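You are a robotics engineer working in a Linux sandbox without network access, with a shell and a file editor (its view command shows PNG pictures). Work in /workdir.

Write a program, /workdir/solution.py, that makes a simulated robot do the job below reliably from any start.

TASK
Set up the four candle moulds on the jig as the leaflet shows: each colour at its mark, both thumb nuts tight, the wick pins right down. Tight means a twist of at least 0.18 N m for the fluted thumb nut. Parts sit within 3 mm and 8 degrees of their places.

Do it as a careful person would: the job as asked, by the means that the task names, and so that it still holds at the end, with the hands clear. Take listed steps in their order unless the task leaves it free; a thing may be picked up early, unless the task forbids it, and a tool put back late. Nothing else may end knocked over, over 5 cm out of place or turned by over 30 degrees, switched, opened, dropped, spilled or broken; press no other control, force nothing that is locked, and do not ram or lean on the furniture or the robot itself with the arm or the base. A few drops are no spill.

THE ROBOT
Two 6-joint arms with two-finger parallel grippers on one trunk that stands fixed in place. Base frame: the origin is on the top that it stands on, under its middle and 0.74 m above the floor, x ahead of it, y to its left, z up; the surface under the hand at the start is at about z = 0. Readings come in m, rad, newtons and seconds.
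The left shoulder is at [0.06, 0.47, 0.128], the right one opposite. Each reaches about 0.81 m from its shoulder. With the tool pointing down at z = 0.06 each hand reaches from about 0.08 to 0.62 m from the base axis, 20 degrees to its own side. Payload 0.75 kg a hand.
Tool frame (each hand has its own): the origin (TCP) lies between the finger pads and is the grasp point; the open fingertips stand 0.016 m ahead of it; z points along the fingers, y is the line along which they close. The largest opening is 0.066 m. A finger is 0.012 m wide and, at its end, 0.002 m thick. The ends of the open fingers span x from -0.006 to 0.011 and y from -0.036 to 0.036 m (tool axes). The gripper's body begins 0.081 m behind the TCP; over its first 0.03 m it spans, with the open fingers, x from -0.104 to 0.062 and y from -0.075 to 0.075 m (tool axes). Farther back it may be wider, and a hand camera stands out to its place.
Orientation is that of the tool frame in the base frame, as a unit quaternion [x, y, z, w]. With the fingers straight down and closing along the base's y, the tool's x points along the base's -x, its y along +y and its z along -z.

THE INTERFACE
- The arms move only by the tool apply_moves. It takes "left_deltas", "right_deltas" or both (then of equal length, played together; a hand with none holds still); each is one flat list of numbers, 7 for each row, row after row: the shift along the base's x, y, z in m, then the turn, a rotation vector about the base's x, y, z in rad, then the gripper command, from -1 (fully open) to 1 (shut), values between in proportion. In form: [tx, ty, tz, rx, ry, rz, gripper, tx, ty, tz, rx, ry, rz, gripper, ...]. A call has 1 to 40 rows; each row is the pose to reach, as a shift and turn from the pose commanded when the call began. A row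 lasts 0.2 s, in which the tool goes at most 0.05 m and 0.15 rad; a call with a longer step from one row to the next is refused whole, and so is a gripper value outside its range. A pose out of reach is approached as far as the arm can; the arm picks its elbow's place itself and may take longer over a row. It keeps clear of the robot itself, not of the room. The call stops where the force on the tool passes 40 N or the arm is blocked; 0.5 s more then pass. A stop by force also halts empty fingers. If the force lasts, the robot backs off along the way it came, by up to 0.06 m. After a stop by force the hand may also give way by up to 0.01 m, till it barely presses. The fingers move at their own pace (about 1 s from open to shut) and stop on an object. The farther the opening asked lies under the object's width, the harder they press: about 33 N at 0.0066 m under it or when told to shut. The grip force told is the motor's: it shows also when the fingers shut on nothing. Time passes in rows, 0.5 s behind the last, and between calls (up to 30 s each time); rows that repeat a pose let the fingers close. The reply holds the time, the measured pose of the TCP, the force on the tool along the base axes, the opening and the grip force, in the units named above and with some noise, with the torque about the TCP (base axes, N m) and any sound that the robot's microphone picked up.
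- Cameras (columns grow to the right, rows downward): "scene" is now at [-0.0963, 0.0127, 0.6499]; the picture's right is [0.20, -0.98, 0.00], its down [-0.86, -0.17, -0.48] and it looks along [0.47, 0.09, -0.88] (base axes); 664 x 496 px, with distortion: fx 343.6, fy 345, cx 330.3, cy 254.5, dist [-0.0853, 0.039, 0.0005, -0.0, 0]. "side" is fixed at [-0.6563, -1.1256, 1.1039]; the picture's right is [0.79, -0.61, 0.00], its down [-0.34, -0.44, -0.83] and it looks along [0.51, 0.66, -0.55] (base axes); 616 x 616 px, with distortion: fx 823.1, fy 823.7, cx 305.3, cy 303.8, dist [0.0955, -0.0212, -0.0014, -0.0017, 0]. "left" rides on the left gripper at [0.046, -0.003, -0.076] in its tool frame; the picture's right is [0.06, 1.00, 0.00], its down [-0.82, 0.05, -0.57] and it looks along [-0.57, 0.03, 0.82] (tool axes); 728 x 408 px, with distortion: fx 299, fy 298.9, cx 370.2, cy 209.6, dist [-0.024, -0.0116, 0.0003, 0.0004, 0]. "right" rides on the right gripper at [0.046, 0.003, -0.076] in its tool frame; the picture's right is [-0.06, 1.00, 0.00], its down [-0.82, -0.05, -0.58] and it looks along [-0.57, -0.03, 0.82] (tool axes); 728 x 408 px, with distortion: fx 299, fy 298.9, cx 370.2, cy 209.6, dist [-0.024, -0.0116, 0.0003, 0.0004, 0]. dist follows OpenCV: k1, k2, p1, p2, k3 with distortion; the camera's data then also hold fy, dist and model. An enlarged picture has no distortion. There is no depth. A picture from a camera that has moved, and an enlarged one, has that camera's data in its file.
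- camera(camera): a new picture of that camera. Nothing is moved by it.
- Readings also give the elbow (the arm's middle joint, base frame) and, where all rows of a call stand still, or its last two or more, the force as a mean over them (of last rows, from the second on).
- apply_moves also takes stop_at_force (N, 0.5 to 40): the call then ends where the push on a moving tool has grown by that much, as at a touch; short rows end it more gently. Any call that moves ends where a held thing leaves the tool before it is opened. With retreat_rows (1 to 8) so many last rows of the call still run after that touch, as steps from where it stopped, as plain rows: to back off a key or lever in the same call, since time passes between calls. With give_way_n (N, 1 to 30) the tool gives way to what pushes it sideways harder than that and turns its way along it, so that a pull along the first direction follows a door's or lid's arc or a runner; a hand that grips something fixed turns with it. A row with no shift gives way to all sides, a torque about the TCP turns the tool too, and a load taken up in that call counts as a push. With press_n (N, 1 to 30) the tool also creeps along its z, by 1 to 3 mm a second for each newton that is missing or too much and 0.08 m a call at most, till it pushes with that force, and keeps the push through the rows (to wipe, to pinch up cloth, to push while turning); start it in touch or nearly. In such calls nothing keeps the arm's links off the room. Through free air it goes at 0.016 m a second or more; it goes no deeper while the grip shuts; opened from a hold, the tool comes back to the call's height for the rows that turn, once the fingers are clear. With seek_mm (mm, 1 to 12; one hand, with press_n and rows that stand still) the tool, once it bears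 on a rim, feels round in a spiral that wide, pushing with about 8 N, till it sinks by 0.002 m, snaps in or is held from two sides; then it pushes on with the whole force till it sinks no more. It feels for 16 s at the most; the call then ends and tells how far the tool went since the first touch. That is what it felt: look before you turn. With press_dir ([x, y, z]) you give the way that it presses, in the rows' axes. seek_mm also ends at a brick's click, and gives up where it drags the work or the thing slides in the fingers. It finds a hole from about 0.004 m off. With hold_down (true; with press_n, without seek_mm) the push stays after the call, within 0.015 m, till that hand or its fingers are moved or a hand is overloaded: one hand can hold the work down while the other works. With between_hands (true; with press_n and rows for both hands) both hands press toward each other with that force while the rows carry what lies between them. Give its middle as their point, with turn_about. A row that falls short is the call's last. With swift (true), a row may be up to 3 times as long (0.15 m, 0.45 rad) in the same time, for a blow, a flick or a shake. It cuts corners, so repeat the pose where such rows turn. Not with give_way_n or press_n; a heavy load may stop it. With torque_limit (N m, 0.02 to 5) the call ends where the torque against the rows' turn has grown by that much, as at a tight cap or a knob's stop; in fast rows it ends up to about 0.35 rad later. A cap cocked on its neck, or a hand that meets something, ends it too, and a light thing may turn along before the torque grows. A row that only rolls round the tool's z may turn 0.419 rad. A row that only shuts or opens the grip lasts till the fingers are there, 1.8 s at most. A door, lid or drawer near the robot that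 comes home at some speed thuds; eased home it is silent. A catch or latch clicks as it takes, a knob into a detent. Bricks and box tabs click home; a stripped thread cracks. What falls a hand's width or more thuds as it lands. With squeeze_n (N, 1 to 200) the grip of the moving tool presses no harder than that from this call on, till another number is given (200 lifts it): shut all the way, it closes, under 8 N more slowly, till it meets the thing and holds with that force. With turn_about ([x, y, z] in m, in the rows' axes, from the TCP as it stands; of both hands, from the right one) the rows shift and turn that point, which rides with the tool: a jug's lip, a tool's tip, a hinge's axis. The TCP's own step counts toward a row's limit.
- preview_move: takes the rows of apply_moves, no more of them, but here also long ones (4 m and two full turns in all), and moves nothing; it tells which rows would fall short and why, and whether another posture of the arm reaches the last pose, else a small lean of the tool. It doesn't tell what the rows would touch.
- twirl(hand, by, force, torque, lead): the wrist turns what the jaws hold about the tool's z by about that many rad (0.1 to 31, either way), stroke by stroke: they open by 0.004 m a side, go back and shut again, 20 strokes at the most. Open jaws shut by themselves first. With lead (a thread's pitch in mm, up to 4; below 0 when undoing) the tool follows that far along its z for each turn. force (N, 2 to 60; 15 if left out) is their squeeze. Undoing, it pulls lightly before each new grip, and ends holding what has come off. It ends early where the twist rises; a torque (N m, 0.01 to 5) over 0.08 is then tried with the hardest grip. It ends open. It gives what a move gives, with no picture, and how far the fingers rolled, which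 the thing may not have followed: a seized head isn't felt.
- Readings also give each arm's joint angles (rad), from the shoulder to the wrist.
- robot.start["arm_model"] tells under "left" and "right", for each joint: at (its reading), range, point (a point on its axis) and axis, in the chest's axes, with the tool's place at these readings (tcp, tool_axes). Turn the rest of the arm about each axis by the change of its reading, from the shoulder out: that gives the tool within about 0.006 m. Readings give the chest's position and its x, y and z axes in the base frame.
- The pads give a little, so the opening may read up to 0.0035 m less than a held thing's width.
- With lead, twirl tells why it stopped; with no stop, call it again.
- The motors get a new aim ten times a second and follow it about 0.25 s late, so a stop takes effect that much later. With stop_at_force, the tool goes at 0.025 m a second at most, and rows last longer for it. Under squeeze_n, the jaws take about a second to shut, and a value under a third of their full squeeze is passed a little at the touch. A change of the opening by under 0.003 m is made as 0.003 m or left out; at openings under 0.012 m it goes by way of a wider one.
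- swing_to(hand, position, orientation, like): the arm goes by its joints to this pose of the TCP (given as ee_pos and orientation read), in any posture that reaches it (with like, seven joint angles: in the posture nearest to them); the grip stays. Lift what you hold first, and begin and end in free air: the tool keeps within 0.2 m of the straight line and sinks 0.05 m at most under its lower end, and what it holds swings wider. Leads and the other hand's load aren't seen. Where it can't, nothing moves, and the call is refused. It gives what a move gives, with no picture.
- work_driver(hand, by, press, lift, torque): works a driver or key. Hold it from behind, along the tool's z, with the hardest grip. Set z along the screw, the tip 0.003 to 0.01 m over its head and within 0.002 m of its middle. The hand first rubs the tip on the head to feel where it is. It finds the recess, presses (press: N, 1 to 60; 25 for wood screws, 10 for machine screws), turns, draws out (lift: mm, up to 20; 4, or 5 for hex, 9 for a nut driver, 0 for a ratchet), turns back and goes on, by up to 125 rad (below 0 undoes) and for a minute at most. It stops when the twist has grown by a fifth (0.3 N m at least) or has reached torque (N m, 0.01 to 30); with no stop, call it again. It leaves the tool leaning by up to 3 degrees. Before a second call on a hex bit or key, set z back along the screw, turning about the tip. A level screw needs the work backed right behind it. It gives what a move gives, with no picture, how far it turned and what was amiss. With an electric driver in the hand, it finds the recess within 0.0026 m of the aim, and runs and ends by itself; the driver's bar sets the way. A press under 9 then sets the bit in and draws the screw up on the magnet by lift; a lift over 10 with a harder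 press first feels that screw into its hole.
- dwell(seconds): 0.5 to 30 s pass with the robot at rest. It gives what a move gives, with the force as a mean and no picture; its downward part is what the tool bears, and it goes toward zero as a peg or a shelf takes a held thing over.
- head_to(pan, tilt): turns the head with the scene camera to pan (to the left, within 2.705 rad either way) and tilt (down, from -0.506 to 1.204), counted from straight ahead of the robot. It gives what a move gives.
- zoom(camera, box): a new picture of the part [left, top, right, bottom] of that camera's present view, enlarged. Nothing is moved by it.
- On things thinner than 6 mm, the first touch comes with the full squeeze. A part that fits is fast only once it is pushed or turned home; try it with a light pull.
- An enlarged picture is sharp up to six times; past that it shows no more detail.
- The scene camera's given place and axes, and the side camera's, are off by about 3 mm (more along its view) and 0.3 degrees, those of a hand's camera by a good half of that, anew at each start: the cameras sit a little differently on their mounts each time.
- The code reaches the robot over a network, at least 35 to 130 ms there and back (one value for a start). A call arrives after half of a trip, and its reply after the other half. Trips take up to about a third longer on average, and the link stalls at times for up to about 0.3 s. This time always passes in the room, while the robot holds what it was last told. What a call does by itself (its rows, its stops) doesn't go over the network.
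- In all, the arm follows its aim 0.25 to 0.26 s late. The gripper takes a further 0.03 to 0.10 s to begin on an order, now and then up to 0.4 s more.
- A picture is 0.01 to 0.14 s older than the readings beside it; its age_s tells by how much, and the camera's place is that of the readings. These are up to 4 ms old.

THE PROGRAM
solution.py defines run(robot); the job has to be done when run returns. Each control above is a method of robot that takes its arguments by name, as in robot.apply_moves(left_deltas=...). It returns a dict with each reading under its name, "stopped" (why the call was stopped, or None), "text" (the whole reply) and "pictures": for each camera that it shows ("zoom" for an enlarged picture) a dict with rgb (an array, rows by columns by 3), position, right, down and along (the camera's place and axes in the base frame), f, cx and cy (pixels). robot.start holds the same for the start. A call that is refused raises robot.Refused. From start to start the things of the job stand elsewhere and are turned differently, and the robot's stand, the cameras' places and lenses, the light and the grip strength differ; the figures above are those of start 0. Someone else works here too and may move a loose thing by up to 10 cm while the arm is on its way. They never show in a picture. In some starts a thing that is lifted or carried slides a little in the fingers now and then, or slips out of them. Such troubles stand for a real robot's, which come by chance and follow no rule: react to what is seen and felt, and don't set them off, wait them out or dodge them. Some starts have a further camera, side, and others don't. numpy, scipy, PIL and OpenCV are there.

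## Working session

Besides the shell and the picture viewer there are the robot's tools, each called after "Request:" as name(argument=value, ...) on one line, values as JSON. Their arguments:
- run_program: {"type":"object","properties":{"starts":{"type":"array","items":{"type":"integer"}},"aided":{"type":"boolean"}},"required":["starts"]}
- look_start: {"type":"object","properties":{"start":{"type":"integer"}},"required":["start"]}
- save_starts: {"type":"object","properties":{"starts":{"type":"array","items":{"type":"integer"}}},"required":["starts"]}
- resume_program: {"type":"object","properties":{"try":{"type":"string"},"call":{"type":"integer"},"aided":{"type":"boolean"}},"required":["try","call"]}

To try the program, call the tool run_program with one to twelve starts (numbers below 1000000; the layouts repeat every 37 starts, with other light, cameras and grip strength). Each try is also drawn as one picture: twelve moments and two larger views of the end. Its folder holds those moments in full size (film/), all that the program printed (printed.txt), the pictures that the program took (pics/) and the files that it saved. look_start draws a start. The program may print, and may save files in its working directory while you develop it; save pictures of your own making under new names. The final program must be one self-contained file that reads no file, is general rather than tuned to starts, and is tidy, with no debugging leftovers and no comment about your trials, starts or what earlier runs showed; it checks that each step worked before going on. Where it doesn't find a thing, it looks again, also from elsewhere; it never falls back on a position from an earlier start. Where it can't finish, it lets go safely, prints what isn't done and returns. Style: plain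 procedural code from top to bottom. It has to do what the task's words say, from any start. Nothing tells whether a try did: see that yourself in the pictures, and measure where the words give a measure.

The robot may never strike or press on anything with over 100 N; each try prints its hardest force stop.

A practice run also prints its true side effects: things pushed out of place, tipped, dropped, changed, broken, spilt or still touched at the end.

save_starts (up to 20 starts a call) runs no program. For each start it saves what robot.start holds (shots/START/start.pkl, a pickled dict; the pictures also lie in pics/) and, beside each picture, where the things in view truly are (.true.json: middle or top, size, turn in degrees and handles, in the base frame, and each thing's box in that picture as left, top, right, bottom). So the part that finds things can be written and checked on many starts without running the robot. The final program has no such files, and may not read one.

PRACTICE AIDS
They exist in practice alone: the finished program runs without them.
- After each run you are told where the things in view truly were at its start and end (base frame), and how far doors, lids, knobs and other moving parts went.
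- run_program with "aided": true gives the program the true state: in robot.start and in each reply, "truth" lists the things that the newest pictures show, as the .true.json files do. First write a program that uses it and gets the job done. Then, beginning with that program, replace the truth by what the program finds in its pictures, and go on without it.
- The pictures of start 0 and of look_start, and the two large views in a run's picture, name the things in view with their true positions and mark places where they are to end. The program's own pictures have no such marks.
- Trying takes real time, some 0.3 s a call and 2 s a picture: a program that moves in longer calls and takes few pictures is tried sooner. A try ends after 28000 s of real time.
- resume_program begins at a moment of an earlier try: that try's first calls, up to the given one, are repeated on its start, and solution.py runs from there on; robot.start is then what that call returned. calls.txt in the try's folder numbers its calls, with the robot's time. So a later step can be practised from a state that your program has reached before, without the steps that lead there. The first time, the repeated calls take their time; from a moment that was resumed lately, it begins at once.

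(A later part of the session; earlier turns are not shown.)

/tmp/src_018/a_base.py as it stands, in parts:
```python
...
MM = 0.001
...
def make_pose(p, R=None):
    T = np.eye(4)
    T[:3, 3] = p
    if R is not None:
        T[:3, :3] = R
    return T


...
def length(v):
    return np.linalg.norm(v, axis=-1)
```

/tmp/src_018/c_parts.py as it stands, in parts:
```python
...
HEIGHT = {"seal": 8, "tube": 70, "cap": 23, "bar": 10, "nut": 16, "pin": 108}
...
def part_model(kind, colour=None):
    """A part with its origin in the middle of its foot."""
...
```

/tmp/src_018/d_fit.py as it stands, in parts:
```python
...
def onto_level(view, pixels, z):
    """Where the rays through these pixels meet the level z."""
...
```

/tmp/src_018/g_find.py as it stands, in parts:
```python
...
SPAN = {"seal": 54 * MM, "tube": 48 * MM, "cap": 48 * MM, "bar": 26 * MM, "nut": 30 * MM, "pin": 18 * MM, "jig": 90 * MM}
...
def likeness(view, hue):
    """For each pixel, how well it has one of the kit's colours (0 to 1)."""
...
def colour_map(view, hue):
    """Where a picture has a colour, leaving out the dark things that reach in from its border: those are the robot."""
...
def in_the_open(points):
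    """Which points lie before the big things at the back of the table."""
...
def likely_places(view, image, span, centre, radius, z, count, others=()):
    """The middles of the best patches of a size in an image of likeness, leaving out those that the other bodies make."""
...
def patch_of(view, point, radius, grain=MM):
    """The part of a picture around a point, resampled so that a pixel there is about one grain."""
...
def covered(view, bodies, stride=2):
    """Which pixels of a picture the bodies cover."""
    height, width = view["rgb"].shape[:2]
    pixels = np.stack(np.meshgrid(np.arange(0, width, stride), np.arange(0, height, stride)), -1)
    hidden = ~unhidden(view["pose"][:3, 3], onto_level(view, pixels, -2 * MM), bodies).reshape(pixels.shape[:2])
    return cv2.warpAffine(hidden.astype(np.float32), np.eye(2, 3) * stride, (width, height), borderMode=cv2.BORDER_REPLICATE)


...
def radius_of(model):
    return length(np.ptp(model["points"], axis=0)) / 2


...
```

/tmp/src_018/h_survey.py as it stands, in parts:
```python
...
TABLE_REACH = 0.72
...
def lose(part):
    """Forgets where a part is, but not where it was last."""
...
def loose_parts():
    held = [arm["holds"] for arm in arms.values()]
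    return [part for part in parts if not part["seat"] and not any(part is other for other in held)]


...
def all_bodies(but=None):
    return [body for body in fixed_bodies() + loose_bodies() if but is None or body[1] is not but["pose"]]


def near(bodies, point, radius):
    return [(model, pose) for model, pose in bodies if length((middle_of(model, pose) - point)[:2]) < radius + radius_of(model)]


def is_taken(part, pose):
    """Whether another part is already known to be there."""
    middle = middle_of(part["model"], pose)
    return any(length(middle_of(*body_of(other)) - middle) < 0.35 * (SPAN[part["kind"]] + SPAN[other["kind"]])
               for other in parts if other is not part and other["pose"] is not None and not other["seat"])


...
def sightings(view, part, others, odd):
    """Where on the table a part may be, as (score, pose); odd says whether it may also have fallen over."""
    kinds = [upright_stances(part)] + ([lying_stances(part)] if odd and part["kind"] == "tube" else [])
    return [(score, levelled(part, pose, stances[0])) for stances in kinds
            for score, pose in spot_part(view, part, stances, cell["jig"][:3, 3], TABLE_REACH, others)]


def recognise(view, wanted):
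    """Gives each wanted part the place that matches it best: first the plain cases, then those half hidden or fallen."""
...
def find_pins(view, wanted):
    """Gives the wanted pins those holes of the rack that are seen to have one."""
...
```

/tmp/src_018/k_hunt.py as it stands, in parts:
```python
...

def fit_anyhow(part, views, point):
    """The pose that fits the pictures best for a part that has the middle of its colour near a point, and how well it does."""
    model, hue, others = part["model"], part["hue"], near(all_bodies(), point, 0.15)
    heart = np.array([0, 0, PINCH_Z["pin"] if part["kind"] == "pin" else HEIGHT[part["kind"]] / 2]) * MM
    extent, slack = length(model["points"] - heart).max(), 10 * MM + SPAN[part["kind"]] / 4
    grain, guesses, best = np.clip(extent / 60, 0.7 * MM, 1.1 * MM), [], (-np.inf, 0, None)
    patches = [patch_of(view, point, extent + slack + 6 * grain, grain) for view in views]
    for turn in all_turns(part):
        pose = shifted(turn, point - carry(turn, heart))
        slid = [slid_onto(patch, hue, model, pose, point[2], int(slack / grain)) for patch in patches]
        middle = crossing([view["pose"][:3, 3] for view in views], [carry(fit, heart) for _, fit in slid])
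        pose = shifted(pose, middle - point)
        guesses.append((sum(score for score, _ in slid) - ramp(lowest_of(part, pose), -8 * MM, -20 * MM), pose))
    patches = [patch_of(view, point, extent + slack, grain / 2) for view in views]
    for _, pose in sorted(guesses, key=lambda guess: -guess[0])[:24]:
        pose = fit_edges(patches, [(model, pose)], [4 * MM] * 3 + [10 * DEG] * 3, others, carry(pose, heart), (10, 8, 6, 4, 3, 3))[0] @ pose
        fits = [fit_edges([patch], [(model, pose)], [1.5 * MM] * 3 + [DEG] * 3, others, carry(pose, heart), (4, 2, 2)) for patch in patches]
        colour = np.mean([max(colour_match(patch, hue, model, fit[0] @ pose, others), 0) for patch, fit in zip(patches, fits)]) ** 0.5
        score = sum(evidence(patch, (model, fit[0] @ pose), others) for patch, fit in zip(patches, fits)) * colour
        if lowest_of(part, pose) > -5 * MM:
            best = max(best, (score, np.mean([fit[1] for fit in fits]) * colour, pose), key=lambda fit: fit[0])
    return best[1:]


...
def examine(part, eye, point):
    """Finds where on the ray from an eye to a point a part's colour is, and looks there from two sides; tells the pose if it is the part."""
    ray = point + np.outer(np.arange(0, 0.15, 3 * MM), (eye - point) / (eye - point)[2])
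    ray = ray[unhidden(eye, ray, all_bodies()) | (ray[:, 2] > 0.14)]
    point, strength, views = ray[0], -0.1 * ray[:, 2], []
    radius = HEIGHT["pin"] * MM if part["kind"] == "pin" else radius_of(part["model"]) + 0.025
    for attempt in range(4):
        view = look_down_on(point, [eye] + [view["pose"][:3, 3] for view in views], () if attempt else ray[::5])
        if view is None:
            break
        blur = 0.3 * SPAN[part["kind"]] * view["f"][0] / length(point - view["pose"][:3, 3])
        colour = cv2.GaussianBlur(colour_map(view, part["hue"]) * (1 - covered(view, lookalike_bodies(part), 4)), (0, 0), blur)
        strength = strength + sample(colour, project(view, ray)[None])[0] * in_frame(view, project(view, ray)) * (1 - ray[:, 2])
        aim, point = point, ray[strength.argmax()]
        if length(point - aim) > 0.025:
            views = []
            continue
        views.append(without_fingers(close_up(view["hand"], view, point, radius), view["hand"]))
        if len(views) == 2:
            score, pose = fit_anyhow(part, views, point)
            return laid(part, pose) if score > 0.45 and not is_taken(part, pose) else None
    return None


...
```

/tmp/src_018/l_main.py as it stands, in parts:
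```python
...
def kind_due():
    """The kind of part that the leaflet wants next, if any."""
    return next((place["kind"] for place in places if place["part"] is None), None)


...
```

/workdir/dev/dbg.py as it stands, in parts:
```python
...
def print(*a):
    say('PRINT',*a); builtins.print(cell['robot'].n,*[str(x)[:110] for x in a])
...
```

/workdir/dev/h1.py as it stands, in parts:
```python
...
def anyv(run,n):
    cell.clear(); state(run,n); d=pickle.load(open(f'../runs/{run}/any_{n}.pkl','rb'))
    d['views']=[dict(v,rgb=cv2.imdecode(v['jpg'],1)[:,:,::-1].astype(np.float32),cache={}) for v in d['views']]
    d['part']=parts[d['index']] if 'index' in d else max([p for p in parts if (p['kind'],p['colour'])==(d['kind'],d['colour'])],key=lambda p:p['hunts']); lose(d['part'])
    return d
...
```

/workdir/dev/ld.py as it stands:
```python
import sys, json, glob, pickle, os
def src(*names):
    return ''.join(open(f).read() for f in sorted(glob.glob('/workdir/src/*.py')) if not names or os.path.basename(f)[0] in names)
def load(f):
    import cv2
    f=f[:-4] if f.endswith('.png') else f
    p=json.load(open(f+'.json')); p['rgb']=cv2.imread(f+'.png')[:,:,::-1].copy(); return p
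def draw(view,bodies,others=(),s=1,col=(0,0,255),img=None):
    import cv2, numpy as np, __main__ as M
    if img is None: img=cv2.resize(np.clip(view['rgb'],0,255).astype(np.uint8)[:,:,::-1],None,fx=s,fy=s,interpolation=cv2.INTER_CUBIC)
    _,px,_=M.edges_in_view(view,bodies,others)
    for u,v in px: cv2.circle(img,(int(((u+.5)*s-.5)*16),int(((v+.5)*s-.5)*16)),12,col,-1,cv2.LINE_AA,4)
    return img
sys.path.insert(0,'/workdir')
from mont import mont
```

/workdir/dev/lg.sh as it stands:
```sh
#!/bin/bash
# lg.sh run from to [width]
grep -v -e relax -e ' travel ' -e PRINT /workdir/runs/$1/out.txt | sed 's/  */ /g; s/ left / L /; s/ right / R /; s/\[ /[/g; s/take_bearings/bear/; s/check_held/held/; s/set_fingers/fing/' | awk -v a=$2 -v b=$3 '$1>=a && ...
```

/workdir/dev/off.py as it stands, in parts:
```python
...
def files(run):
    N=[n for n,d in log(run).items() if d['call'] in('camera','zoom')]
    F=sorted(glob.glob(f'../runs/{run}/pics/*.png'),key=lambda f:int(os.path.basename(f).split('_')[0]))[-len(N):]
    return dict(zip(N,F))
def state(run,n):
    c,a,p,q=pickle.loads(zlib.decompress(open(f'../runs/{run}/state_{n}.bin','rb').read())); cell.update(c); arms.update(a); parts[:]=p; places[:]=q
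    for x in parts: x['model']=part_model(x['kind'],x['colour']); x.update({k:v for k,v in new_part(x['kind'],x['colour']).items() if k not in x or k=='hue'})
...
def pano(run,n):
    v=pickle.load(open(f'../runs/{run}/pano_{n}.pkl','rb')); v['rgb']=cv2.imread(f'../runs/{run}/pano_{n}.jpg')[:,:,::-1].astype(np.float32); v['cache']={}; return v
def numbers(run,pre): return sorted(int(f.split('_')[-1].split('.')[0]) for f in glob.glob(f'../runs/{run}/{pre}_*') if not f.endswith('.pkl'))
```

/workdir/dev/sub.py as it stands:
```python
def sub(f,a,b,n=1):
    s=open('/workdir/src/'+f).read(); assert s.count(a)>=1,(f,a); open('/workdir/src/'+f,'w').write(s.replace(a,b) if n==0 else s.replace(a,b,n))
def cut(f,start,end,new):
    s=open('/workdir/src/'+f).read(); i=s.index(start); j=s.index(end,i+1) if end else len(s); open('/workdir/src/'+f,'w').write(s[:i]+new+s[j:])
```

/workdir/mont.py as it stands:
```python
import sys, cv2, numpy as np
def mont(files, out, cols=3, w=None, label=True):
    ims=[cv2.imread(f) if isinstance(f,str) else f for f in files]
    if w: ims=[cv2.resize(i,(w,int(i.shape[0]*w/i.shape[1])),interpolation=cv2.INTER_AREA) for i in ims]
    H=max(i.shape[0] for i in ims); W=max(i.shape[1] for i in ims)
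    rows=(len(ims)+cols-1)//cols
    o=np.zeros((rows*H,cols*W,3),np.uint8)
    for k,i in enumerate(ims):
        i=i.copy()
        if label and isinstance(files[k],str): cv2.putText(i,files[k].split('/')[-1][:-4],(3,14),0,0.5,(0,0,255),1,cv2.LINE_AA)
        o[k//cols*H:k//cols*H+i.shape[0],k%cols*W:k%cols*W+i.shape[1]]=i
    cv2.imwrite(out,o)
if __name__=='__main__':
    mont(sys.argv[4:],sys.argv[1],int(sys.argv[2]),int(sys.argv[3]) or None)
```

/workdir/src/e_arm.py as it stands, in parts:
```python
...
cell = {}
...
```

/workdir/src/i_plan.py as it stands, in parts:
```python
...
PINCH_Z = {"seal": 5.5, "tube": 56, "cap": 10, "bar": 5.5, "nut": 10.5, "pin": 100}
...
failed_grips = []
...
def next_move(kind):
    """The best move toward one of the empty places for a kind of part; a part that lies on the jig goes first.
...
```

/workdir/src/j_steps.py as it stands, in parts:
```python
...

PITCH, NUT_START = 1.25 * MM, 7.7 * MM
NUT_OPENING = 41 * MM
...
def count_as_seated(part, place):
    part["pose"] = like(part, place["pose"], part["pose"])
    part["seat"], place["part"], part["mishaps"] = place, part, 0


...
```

View /workdir/pics/a.png

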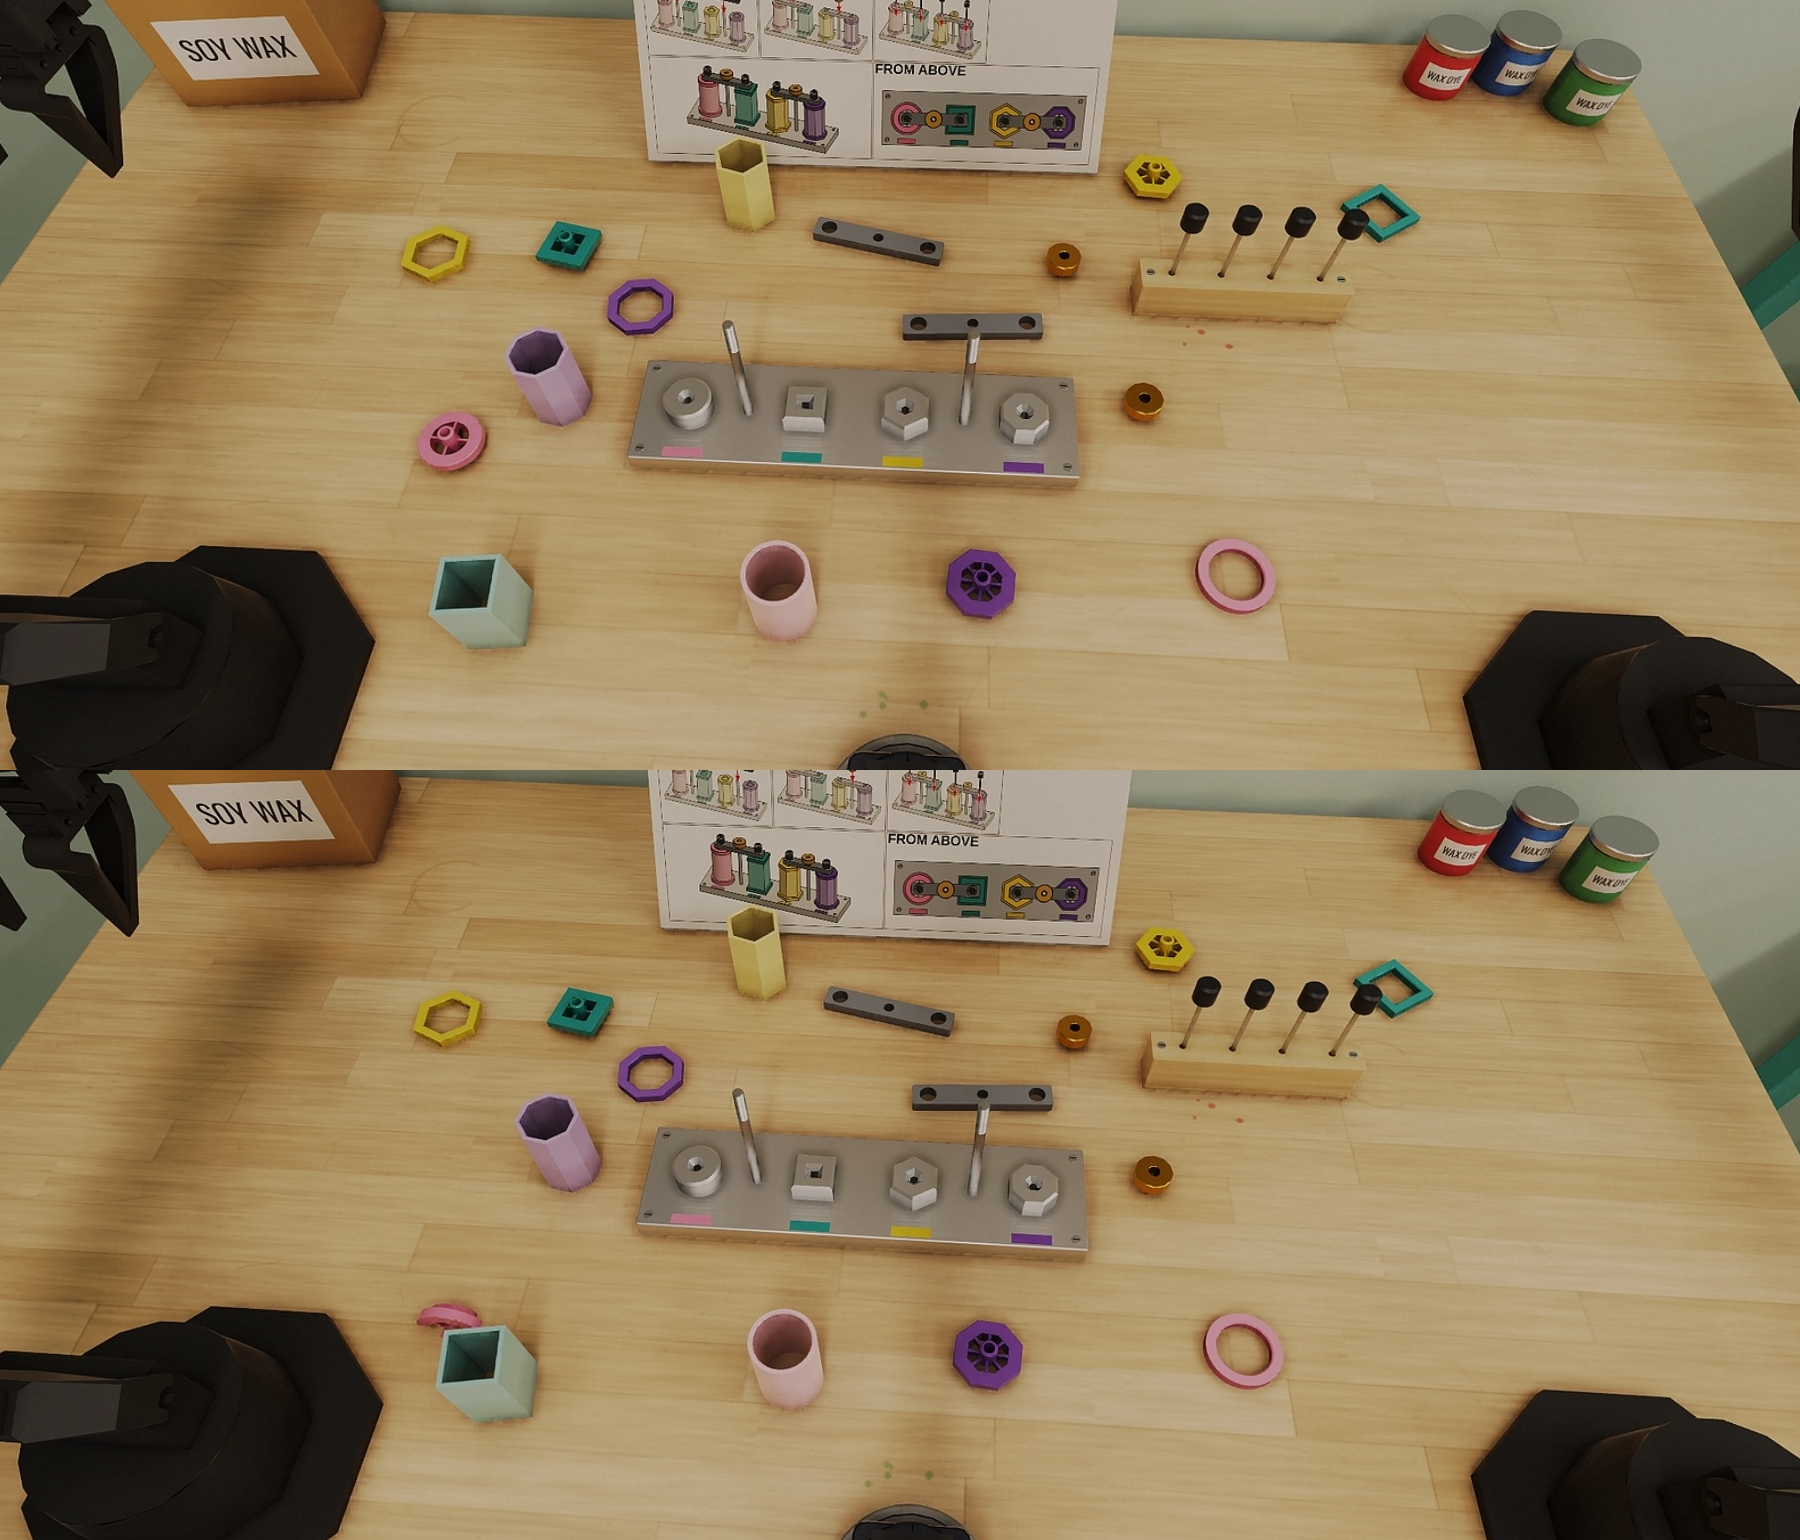

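```bash
cd /workdir/dev; grep -h "survey missing" ../runs/018_start*/out.txt | head -0; for s in 0 1 2 3 5 7 8 9 11 15 17 19; do echo -n "$s: "; grep "survey missing" ../runs/018_start$s/out.txt | sed 's/.*missing//' | tr '\n' ' '; echo; done; ./lg.sh 018_start11 48 66 150;  python3 - <<'E' && echo ok
exec(open("h1.py").read().split("if __name__")[0])
d=anyv('018_start11',66); F=files('018_start11')
ims=[draw(v,[(d['part']['model'],d['res'][1])],near(all_bodies(),d['point'],.15)) for v in d['views']]
mont([F[61],F[65-1+0] if 64 in F else F[65]]+ims if 61 in F else ims,'../pics/a.png',2,728)
print([n for n in F if 55<n<70])
E
```

```text
0:  []  ['pin']  ['yellow seal']  ['yellow seal', 'pin']  ['yellow seal', 'nut', 'pin']  ['yellow seal', 'pin']  ['yellow seal', 'bar', 'pin']  ['yellow seal', 'teal cap', 'bar', 'pin'] 
1:  []  ['yellow seal']  ['bar']  ['nut']  ['yellow cap']  ['yellow cap']  ['yellow cap'] 
2:  []  ['pink seal']  ['purple tube']  ['teal cap']  ['pin']  ['pin']  ['bar', 'pin'] 
3:  []  ['nut']  []  ['bar']  ['teal cap']  ['pin']  ['purple seal', 'pin'] 
5:  []  ['bar']  ['bar']  ['bar', 'nut']  ['teal tube', 'pink cap', 'bar']  ['bar', 'pin']  ['bar', 'pin']  ['bar', 'pin'] 
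7:  []  ['pin']  ['pin']  ['pin']  ['bar', 'pin']  ['bar', 'pin']  ['teal cap', 'bar', 'pin'] 
8:  []  ['purple cap']  ['teal tube']  ['pin'] 
9:  ['nut']  ['purple tube', 'nut']  ['purple tube', 'nut']  ['purple tube', 'nut']  ['purple tube', 'nut', 'nut']  ['teal seal', 'purple tube', 'nut']  ['purple tube', 'pink cap', 'bar', 'nut'] 
11:  []  ['pink cap']  ['pink cap'] 
15:  []  ['bar']  ['purple cap']  ['purple tube']  []  ['pin']  ['pin']  ['nut', 'pin']  ['nut', 'pin'] 
17:  []  ['pin']  ['pin']  ['pin']  ['bar', 'pin']  ['purple tube', 'pin']  ['purple tube', 'pin']  ['purple tube', 'nut', 'pin'] 
19:  []  ['nut']  ['purple seal']  ['yellow tube']  ['pin']  ['pin'] 
 48 70 survey missing ['pink cap']
 61 82 bear L 0.84 [-2.0 -2.8 -2.1 -0.3 -0.0 -0.1 ]
 61 82 look_down_on [166.57 340.8 5. ] ('left', array([164.9, 443.4, 264.8]))
 65 88 bear L 0.82 [0.4 2.0 0.4 0.3 0.0 -0.0]
 65 88 look_down_on [165.35 339.3 8. ] ('left', array([357.6, 340.9, 253.2]))
 66 88 fit_anyhow pink cap 0.06 point [165.3 339.3 8. ] [167.0 336.8 31.2] lean 94.7 low 6.8
 66 88 examine pink cap [166.57 340.8 5. ] None
[56, 57, 58, 59, 61, 62, 65, 66, 68, 69]
ok
```

View /workdir/pics/a.png

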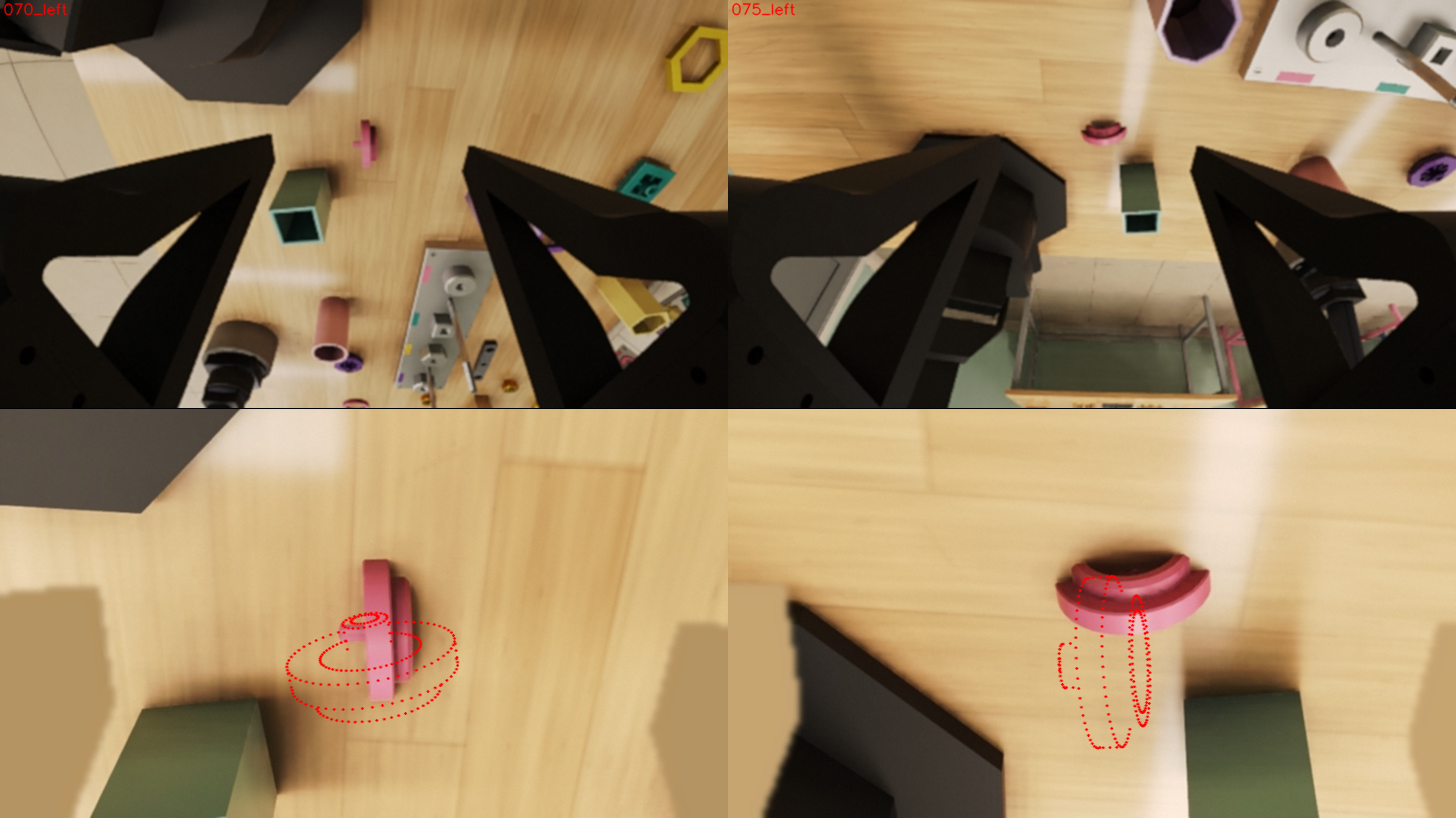

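```bash
cd /workdir/dev; python3 - <<'E'
from sub import *
f='k_hunt.py'
sub(f,'''def fit_anyhow(part, views, point):
    """The pose that fits the pictures best for a part that has the middle of its colour near a point, and how well it does."""
    model, hue, others = part["model"], part["hue"], near(all_bodies(), point, 0.15)
    heart = np.array([0, 0, PINCH_Z["pin"] if part["kind"] == "pin" else HEIGHT[part["kind"]] / 2]) * MM
    extent, slack = length(model["points"] - heart).max(), 10 * MM + SPAN[part["kind"]] / 4
''','''def scope_of(part):
    """The middle of a part's colour, how far the part extends from there, and how far off that middle may be guessed."""
    heart = np.array([0, 0, PINCH_Z["pin"] if part["kind"] == "pin" else HEIGHT[part["kind"]] / 2]) * MM
    slack = {"bar": 45, "tube": 30, "seal": 24, "cap": 22}.get(part["kind"], 16) * MM
    return heart, length(part["model"]["points"] - heart).max(), slack


def fit_anyhow(part, views, point):
    """The pose that fits the pictures best for a part that has the middle of its colour near a point, and how well it does."""
    model, hue, others = part["model"], part["hue"], near(all_bodies(), point, 0.15)
    heart, extent, slack = scope_of(part)
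''')
sub(f,'''np.mean([fit[1] for fit in fits]) * colour, pose)''','''np.mean([fit[1] for fit in fits]) * min(colour / 0.38, 1), pose)''')
sub(f,'''    radius = HEIGHT["pin"] * MM if part["kind"] == "pin" else radius_of(part["model"]) + 0.025
''','''    radius = sum(scope_of(part)[1:])
''')
sub(f,'''if score > 0.45 and not is_taken(part, pose) else None''','''if score > 0.6 and not is_taken(part, pose, 0.12) else None''')
f='h_survey.py'
sub(f,'''def is_taken(part, pose):
    """Whether another part is already known to be there."""''','''def is_taken(part, pose, share=0.35):
    """Whether another part is already known to be there, within a share of their sizes."""''')
sub(f,'''< 0.35 * (SPAN[part''','''< share * (SPAN[part''')
E
REFIT=1 COLS=6 W=300 python3 h1.py 018_start5:79 018_start5:88 018_start7:243 018_start2:462 018_start3:157 018_start9:71 018_start9:102 018_start9:445 018_start17:393 && echo ok
```

```text
018_start5 79 bar 0.33 -> 0.45 18.0s lean 83 -> 90 [6.18 0.44 4.53]
018_start5 88 bar 0.23 -> 0.67 19.4s lean 26 -> 1 [-5.13 28.4  15.76]
018_start7 243 bar 0.32 -> 0.79 19.8s lean 1 -> 1 [ 3.52 19.09 -0.61]
018_start2 462 bar 0.47 -> 0.74 20.8s lean 1 -> 1 [ 2.   -7.02 -0.5 ]
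018_start3 157 bar 0.59 -> 0.87 23.8s lean 2 -> 1 [-0.    0.04 -0.07]
018_start9 71 purple tube 0.39 -> 0.67 11.5s lean 90 -> 90 [0.01 0.03 0.01]
018_start9 102 purple tube 0.24 -> 0.78 10.3s lean 90 -> 90 [  0.89 -10.91  -0.25]
018_start9 445 bar 0.15 -> 0.00 21.1s lean 88 -> 72 [-34.18 -11.51  15.47]
018_start17 393 purple tube 0.36 -> 0.81 10.3s lean 90 -> 90 [-0.01 -0.05  0.02]
ok
```

View /workdir/pics/a.png

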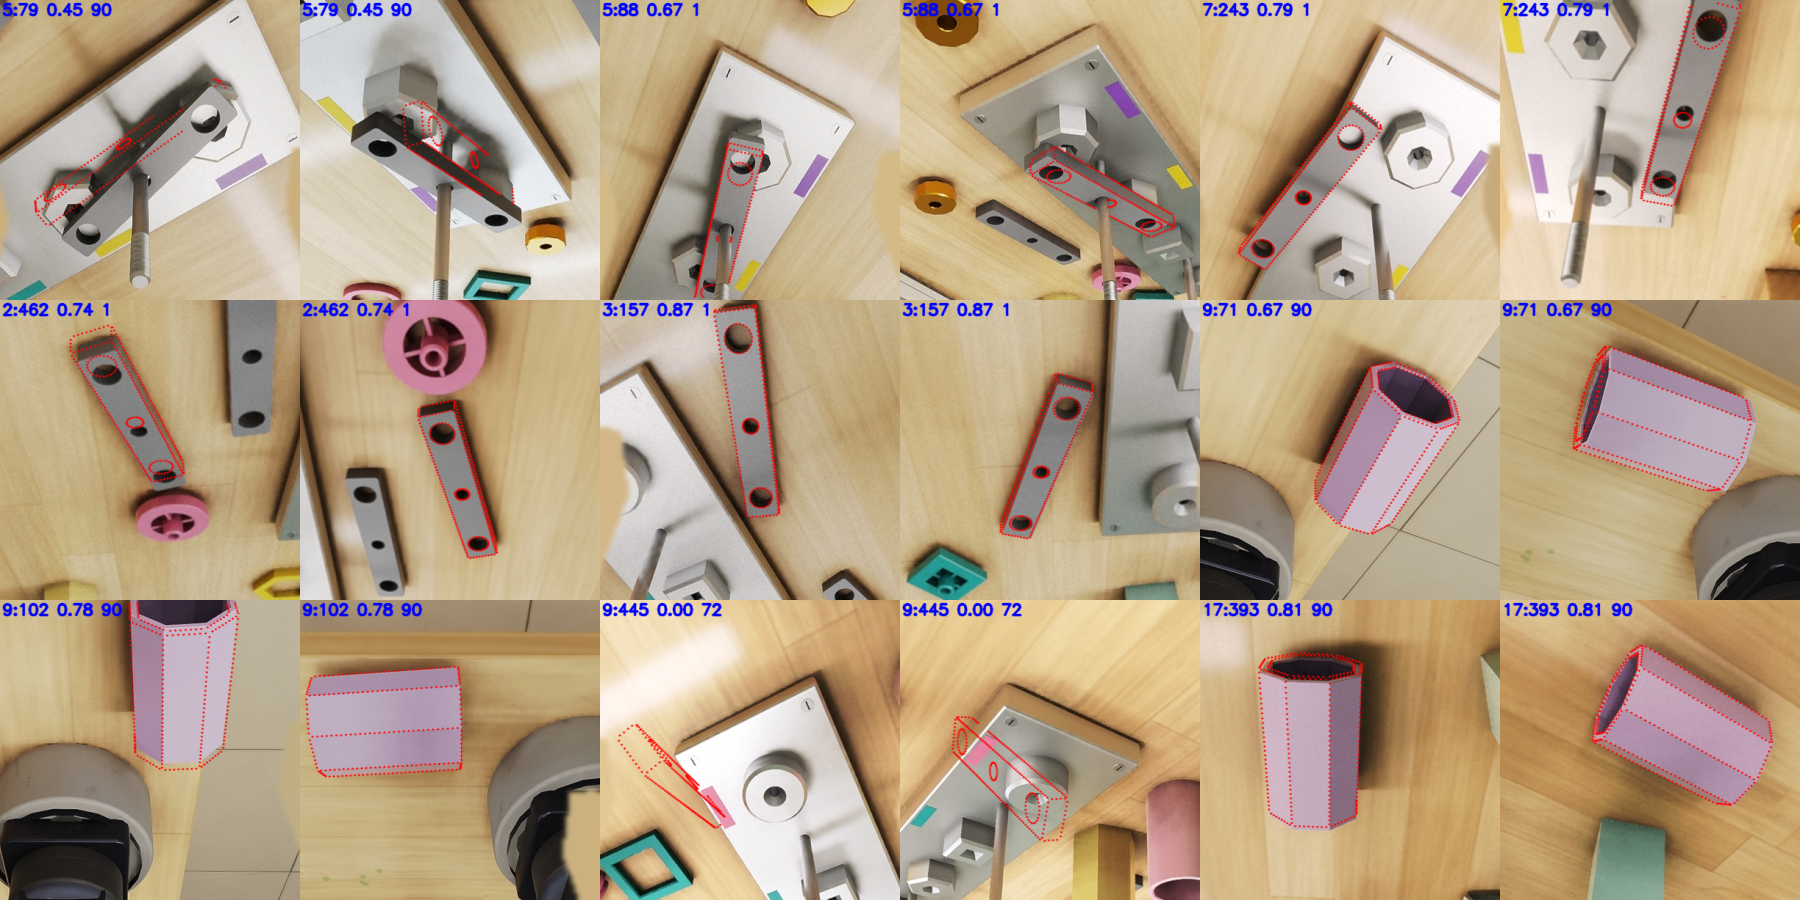

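```bash
cd /workdir/dev; cat > lint.py <<'E'
import ast,builtins,sys,symtable
from ld import src
s=src(); top=symtable.symtable(s,'s','exec'); G={x.get_name() for x in top.get_symbols() if x.is_assigned() or x.is_imported() or x.is_namespace()}
used=set()
def walk(t):
    for x in t.get_symbols():
        if x.is_referenced() and (x.is_global() or t is top):
            used.add(x.get_name())
            if x.get_name() not in G and not hasattr(builtins,x.get_name()): print('undefined',t.get_name(),x.get_name())
        if t is not top and x.is_local() and not x.is_referenced() and x.get_name()[0] not in '_.' and not any(x.get_name() in c.get_identifiers() for c in t.get_children()): print('unused local',t.get_name(),x.get_name())
    for c in t.get_children(): walk(c)
walk(top); print('unused',G-used); print(len(s.split('\n')),'lines; longest',max(map(len,s.split('\n'))))
E
python3 lint.py; cat > z8.py <<'E'
exec(open("off.py").read())
import time
def first(s):
    for r in ('018','017','016','013','012'):
        if os.path.exists(f'../runs/{r}_start{s}'): return f'{r}_start{s}'
for s in map(int,sys.argv[1:]):
    run=first(s)
    if run is None: continue
    cell.clear(); N=numbers(run,'state'); state(run,N[0]); failed_grips.clear()
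    v=pano(run,numbers(run,'pano')[0])
    for p in parts: p['pose']=None
    find_pins(v,[p for p in parts if p['kind']=='pin']); recognise(v,[p for p in parts if p['kind']!='pin'])
    out=[]; t=time.time()
    for step in range(40):
        kind=kind_due()
        if kind is None: break
        m=next_move(kind)
        if m['cost']>180:
            pl=[p for p in places if p['kind']==kind and p['part'] is None][0]; q=[p for p in loose_parts() if (p['kind'],p['colour'])==(kind,pl['colour'])][0]
            out.append('NOPLAN '+q['name']+str(q['pose'] is None)); q['pose']=pl['pose']; count_as_seated(q,pl); continue
        p=m['part']; lose(p); p['pose']=m['to'].get('rest',m['to']['pose'])
        if 'kind' in m['to']: count_as_seated(p,m['to'])
        else: p['stopovers']+=1
        if m['cost']>10 or 'kind' not in m['to']: out.append('%s>%s %s %.0f'%(p['name'],m['to'].get('name',(m['to']['pose'][:2,3]*1000).round().tolist()),m['hand'][0],m['cost']))
    print(s,(cell['jig'][:2,3]*1000).round(),step,'%.0fs'%(time.time()-t),'; '.join(out),flush=True)
E
(python3 z8.py 0 1 2 3 4 5 6 7 8 9 > /tmp/a.txt 2>&1 &  python3 z8.py 10 11 12 13 14 15 16 17 18 19 > /tmp/b.txt 2>&1; wait); cat /tmp/a.txt /tmp/b.txt
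```

```text
unused local add_model moved
unused local pixel_rates normals
unused local pixel_rates here
unused local fit_edges others
unused local fit_edges moved
unused local send grip
unused local send start
unused local along_line hand
unused local along_line roll
unused local hand_model ys
unused local hand_model zs
unused local colour_match eye
unused local turned_stances stance
unused local big_things feet
unused local loose_parts held
unused local all_bodies but
unused local near point
unused local near radius
unused local sightings view
unused local sightings others
unused local recognise view
unused local recognise odd
unused local recognise bodies
unused local pins_in rack
unused local find_rack pin
unused local styles_for tilts
unused local styles_for cants
unused local obstacles ring
unused local fingertips opening
unused local standing_stopovers yaws
unused local leaning_stopovers point
unused local leaning_stopovers yaw
unused local lookalike_bodies part
unused local all_turns yaw_step
unused local all_turns spins
unused local fit_anyhow hue
unused local fit_anyhow slack
unused local fit_anyhow grain
unused {'run', 'PITCH'}
2238 lines; longest 143
0 [244.  47.] 24 59s pink seal>[85.0, -45.0] r 5; bar>[115.0, 0.0] l 8; nut>[115.0, 0.0] r 5; pin>yellow pin r 16
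1 [286.  -4.] 26 59s purple seal>[100.0, 45.0] l 5; pink seal>[175.0, 15.0] r 5; purple tube>[115.0, 0.0] l 5; bar>[115.0, -90.0] r 21; bar>[115.0, -90.0] r 42; pin>teal pin r 18
2 [291. -99.] 23 7s purple tube>[115.0, 0.0] l 5; yellow tube>[100.0, -45.0] l 5; bar>[145.0, 0.0] r 8
3 [244. -49.] 22 16s purple seal>[115.0, 0.0] l 5; purple tube>[115.0, 0.0] l 5
4 [290. 101.] 23 48s pink seal>[175.0, 0.0] r 5; nut>[115.0, 0.0] r 5; pin>purple pin r 18; pin>teal pin r 17
5 [283.   0.] 22 41s pink seal>[160.0, 0.0] r 5; pin>teal pin r 18
6 [288. 200.] 22 22s yellow cap>[115.0, 0.0] r 6; bar>[145.0, 0.0] l 8; pin>pink pin l 16; pin>teal pin l 16; pin>yellow pin r 18
7 [290.   2.] 23 47s purple seal>[100.0, 45.0] l 5; pink seal>[115.0, -45.0] r 5; pin>teal pin r 18
8 [240. -50.] 22 19s purple tube>[115.0, 30.0] l 5; bar>[115.0, 45.0] r 8
9 [ 288. -104.] 23 11s purple seal>[190.0, 0.0] l 5; bar>[145.0, -45.0] r 35; bar>[145.0, -45.0] r 42; NOPLAN nutTrue
10 [290. 204.] 21 24s teal seal>[160.0, -15.0] r 5; pin>pink pin l 11; pin>teal pin l 16; pin>yellow pin l 18; pin>purple pin r 11
11 [287.  50.] 24 59s purple seal>[100.0, 0.0] l 5; pink seal>[100.0, 0.0] r 5; nut>[115.0, 0.0] r 5; pin>yellow pin r 17; pin>teal pin r 16
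12 [292.  -3.] 23 20s purple seal>[115.0, 0.0] l 5; pink seal>[160.0, 0.0] r 5; bar>[145.0, -45.0] l 10; NOPLAN pinTrue; NOPLAN pinTrue; NOPLAN pinTrue; NOPLAN pinTrue
13 [238. 151.] 25 43s pink seal>[115.0, 45.0] r 5; teal tube>teal tube l 18; bar>[115.0, -45.0] l 8; pin>purple pin r 15; pin>purple pin r 15; pin>purple pin r 15
14 [295.  -2.] 24 49s purple seal>[85.0, 15.0] l 5; pink seal>[190.0, 0.0] r 5; bar>[145.0, -45.0] r 9; pin>teal pin r 18
15 [290.  -7.] 24 46s purple seal>[160.0, 0.0] l 5; pink seal>[160.0, 0.0] r 5; purple tube>[115.0, 0.0] l 5; pin>teal pin r 18
16 [241.  47.] 22 48s pink seal>[130.0, 90.0] r 7; pin>yellow pin r 15
17 [294.   3.] 24 48s purple seal>[160.0, 0.0] l 5; pink seal>[160.0, 0.0] r 5; purple tube>[115.0, 0.0] l 5; pin>teal pin r 18
18 [238.   5.] 24 42s pink seal>[145.0, 0.0] r 5; purple seal>[100.0, 0.0] l 5; bar>[115.0, 45.0] l 8; pin>yellow pin r 16
19 [284.   0.] 23 40s pink seal>[175.0, 0.0] r 5; purple seal>[175.0, 0.0] l 6; pin>teal pin r 18
```

```bash
cd /workdir/dev; sed -i 's/^PITCH, NUT_START = 1.25 \* MM, 7.7 \* MM/NUT_START = 7.7 * MM/' ../src/j_steps.py; cat > z9.py <<'E'
exec(open("off.py").read())
ims=[]
for run in ('016_start12','018_start9'):
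    cell.clear(); N=numbers(run,'state'); state(run,N[0]); v=pano(run,numbers(run,'pano')[0])
    for p in parts: p['pose']=None
    print('rack' in cell, cell.get('rack',np.eye(4))[:3,3]); cell.pop('rack',None)
    find_pins(v,[p for p in parts if p['kind']=='pin']); recognise(v,[p for p in parts if p['kind']!='pin'])
    print('rack' in cell, cell.get('rack',np.eye(4))[:3,3], [p['name'] for p in parts if p['pose'] is None])
    nut=[p for p in parts if p['kind']=='nut'][0]
    print([(round(s,2),(T[:2,3]*1000).round()) for s,T in sightings(v,nut,all_bodies(),False)])
    im=draw(v,all_bodies(),[]) ; ims.append(im[380:1100,500:1900])
cv2.imwrite('../pics/a.png',np.vstack(ims))
E
python3 z9.py && echo ok
```

```text
True [ 0.43 -0.34  0.  ]
True [ 0.43 -0.32 -0.  ] []
[(np.float64(0.88), array([ 423., -141.])), (np.float64(0.3), array([ 534., -144.])), (np.float64(0.2), array([ 327., -243.]))]
True [ 0.43 -0.42 -0.  ]
True [ 0.43 -0.42 -0.  ] ['nut']
[(np.float64(0.85), array([ 298., -358.])), (np.float64(0.33), array([ 164., -183.]))]
ok
```

View /workdir/pics/a.png

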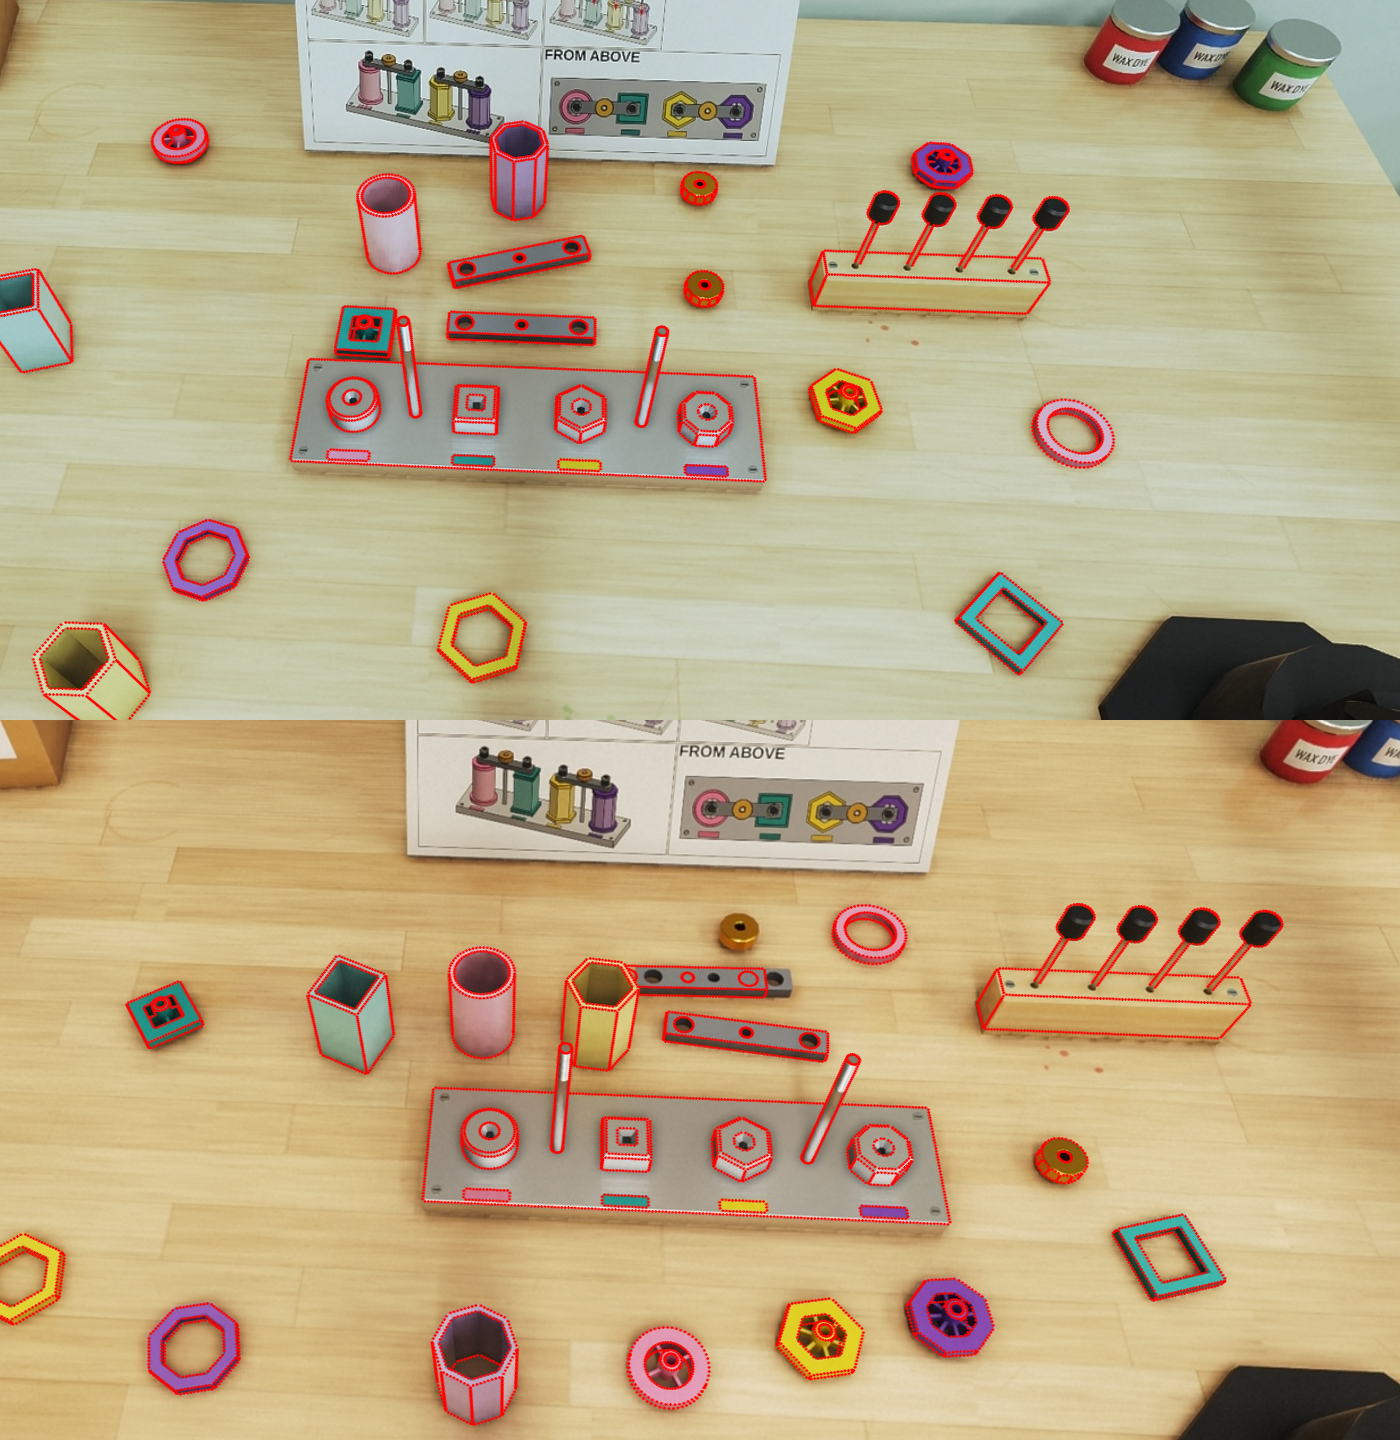

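```bash
cd /workdir/dev; cat > z10.py <<'E'
exec(open("off.py").read())
def first(s):
    for r in ('018','017','016','013','012'):
        if os.path.exists(f'../runs/{r}_start{s}'): return f'{r}_start{s}'
ims=[]
for s in range(20):
    run=first(s); cell.clear(); state(run,numbers(run,'state')[0]); v=pano(run,numbers(run,'pano')[0]); likeness(v,'brass'); r,b,l=v['cache']['tint']
    P=[p['pose'] for p in parts if p['kind']=='nut' and p['pose'] is not None]
    if s==9: P.append(make_pose(onto_level(v,[(1240,592)],0.01)[0]*[1,1,0]))
    for T in P:
        pt=patch_of(v,T[:3,3]+[0,0,0.008],0.03); likeness(pt,'brass'); r,b,l=pt['cache']['tint']; m=cv2.erode(covered(pt,[(part_model('nut'),T)],1),np.ones((3,3)))>0.5
        print(s,(T[:2,3]*1000).round(),'red',np.percentile(r[m],[15,50,85]),'blue',np.percentile(b[m],[15,50,85]),'light',np.percentile(l[m],[15,50,85]),'brass %.2f'%likeness(pt,'brass')[m].mean())
E
python3 z10.py | sort -t's' -k1,1n | awk '{ if ($NF<0.8) print }'
```

```text
1 [ 362. -116.] red [-0.04  0.34  0.41] blue [-1.04 -0.69  0.18] light [-1.1  -0.99 -0.18] brass 0.64
16 [ 423. -222.] red [0.12 0.27 0.32] blue [-1.04 -0.73 -0.15] light [-1.02 -0.91 -0.37] brass 0.66
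19 [ 488. -283.] red [0.1  0.24 0.39] blue [-1.04 -0.6   0.04] light [-1.53 -0.96 -0.57] brass 0.57
```

```bash
cd /workdir/dev; python3 z10.py | grep -E "^(9|3|5) "; cat > z11.py <<'E'
exec(open("off.py").read())
run='018_start9'; state(run,numbers(run,'state')[0]); v=pano(run,numbers(run,'pano')[0]); nut=[p for p in parts if p['kind']=='nut'][0]
p=onto_level(v,[(1240,592)],0.01)[0]; print(p, in_the_open(np.array([p,p+[0.01,0,0],p+[0.02,0,0],p-[0.01,0,0]])))
B=cell['big things']; print(B[(B[:,2]==0)&(abs(B[:,1]-p[1])<0.04)])
print(likely_places(v,colour_map(v,'brass'),SPAN['nut'],cell['jig'][:3,3],TABLE_REACH,0.008,8,all_bodies()))
E
python3 z11.py
```

```text
3 [ 438. -234.] red [0.24 0.29 0.37] blue [-1.23 -1.01 -0.75] light [-0.9  -0.8  -0.68] brass 0.94
3 [ 350. -229.] red [0.22 0.29 0.32] blue [-1.24 -1.04 -0.76] light [-0.95 -0.87 -0.62] brass 0.96
5 [ 402. -107.] red [0.29 0.34 0.41] blue [-1.19 -1.   -0.72] light [-1.02 -0.92 -0.76] brass 0.96
5 [ 289. -221.] red [0.26 0.31 0.36] blue [-1.16 -1.02 -0.75] light [-1.03 -0.97 -0.74] brass 0.98
9 [ 298. -358.] red [0.21 0.25 0.41] blue [-1.12 -1.   -0.73] light [-0.97 -0.92 -0.79] brass 0.93
9 [ 491. -159.] red [0.24 0.35 0.44] blue [-1.14 -0.97 -0.63] light [-0.99 -0.93 -0.67] brass 0.93
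[ 0.49 -0.16  0.01] [False False False False]
[[ 0.41 -0.2   0.  ]
 [ 0.41 -0.19  0.  ]
 [ 0.41 -0.18  0.  ]
 [ 0.41 -0.17  0.  ]
 [ 0.41 -0.16  0.  ]
 [ 0.41 -0.16  0.  ]
 [ 0.41 -0.15  0.  ]
 [ 0.41 -0.14  0.  ]
 [ 0.41 -0.13  0.  ]
 [ 0.41 -0.12  0.  ]]
[[ 0.17 -0.17  0.01]
 [ 0.29 -0.35  0.01]]
```

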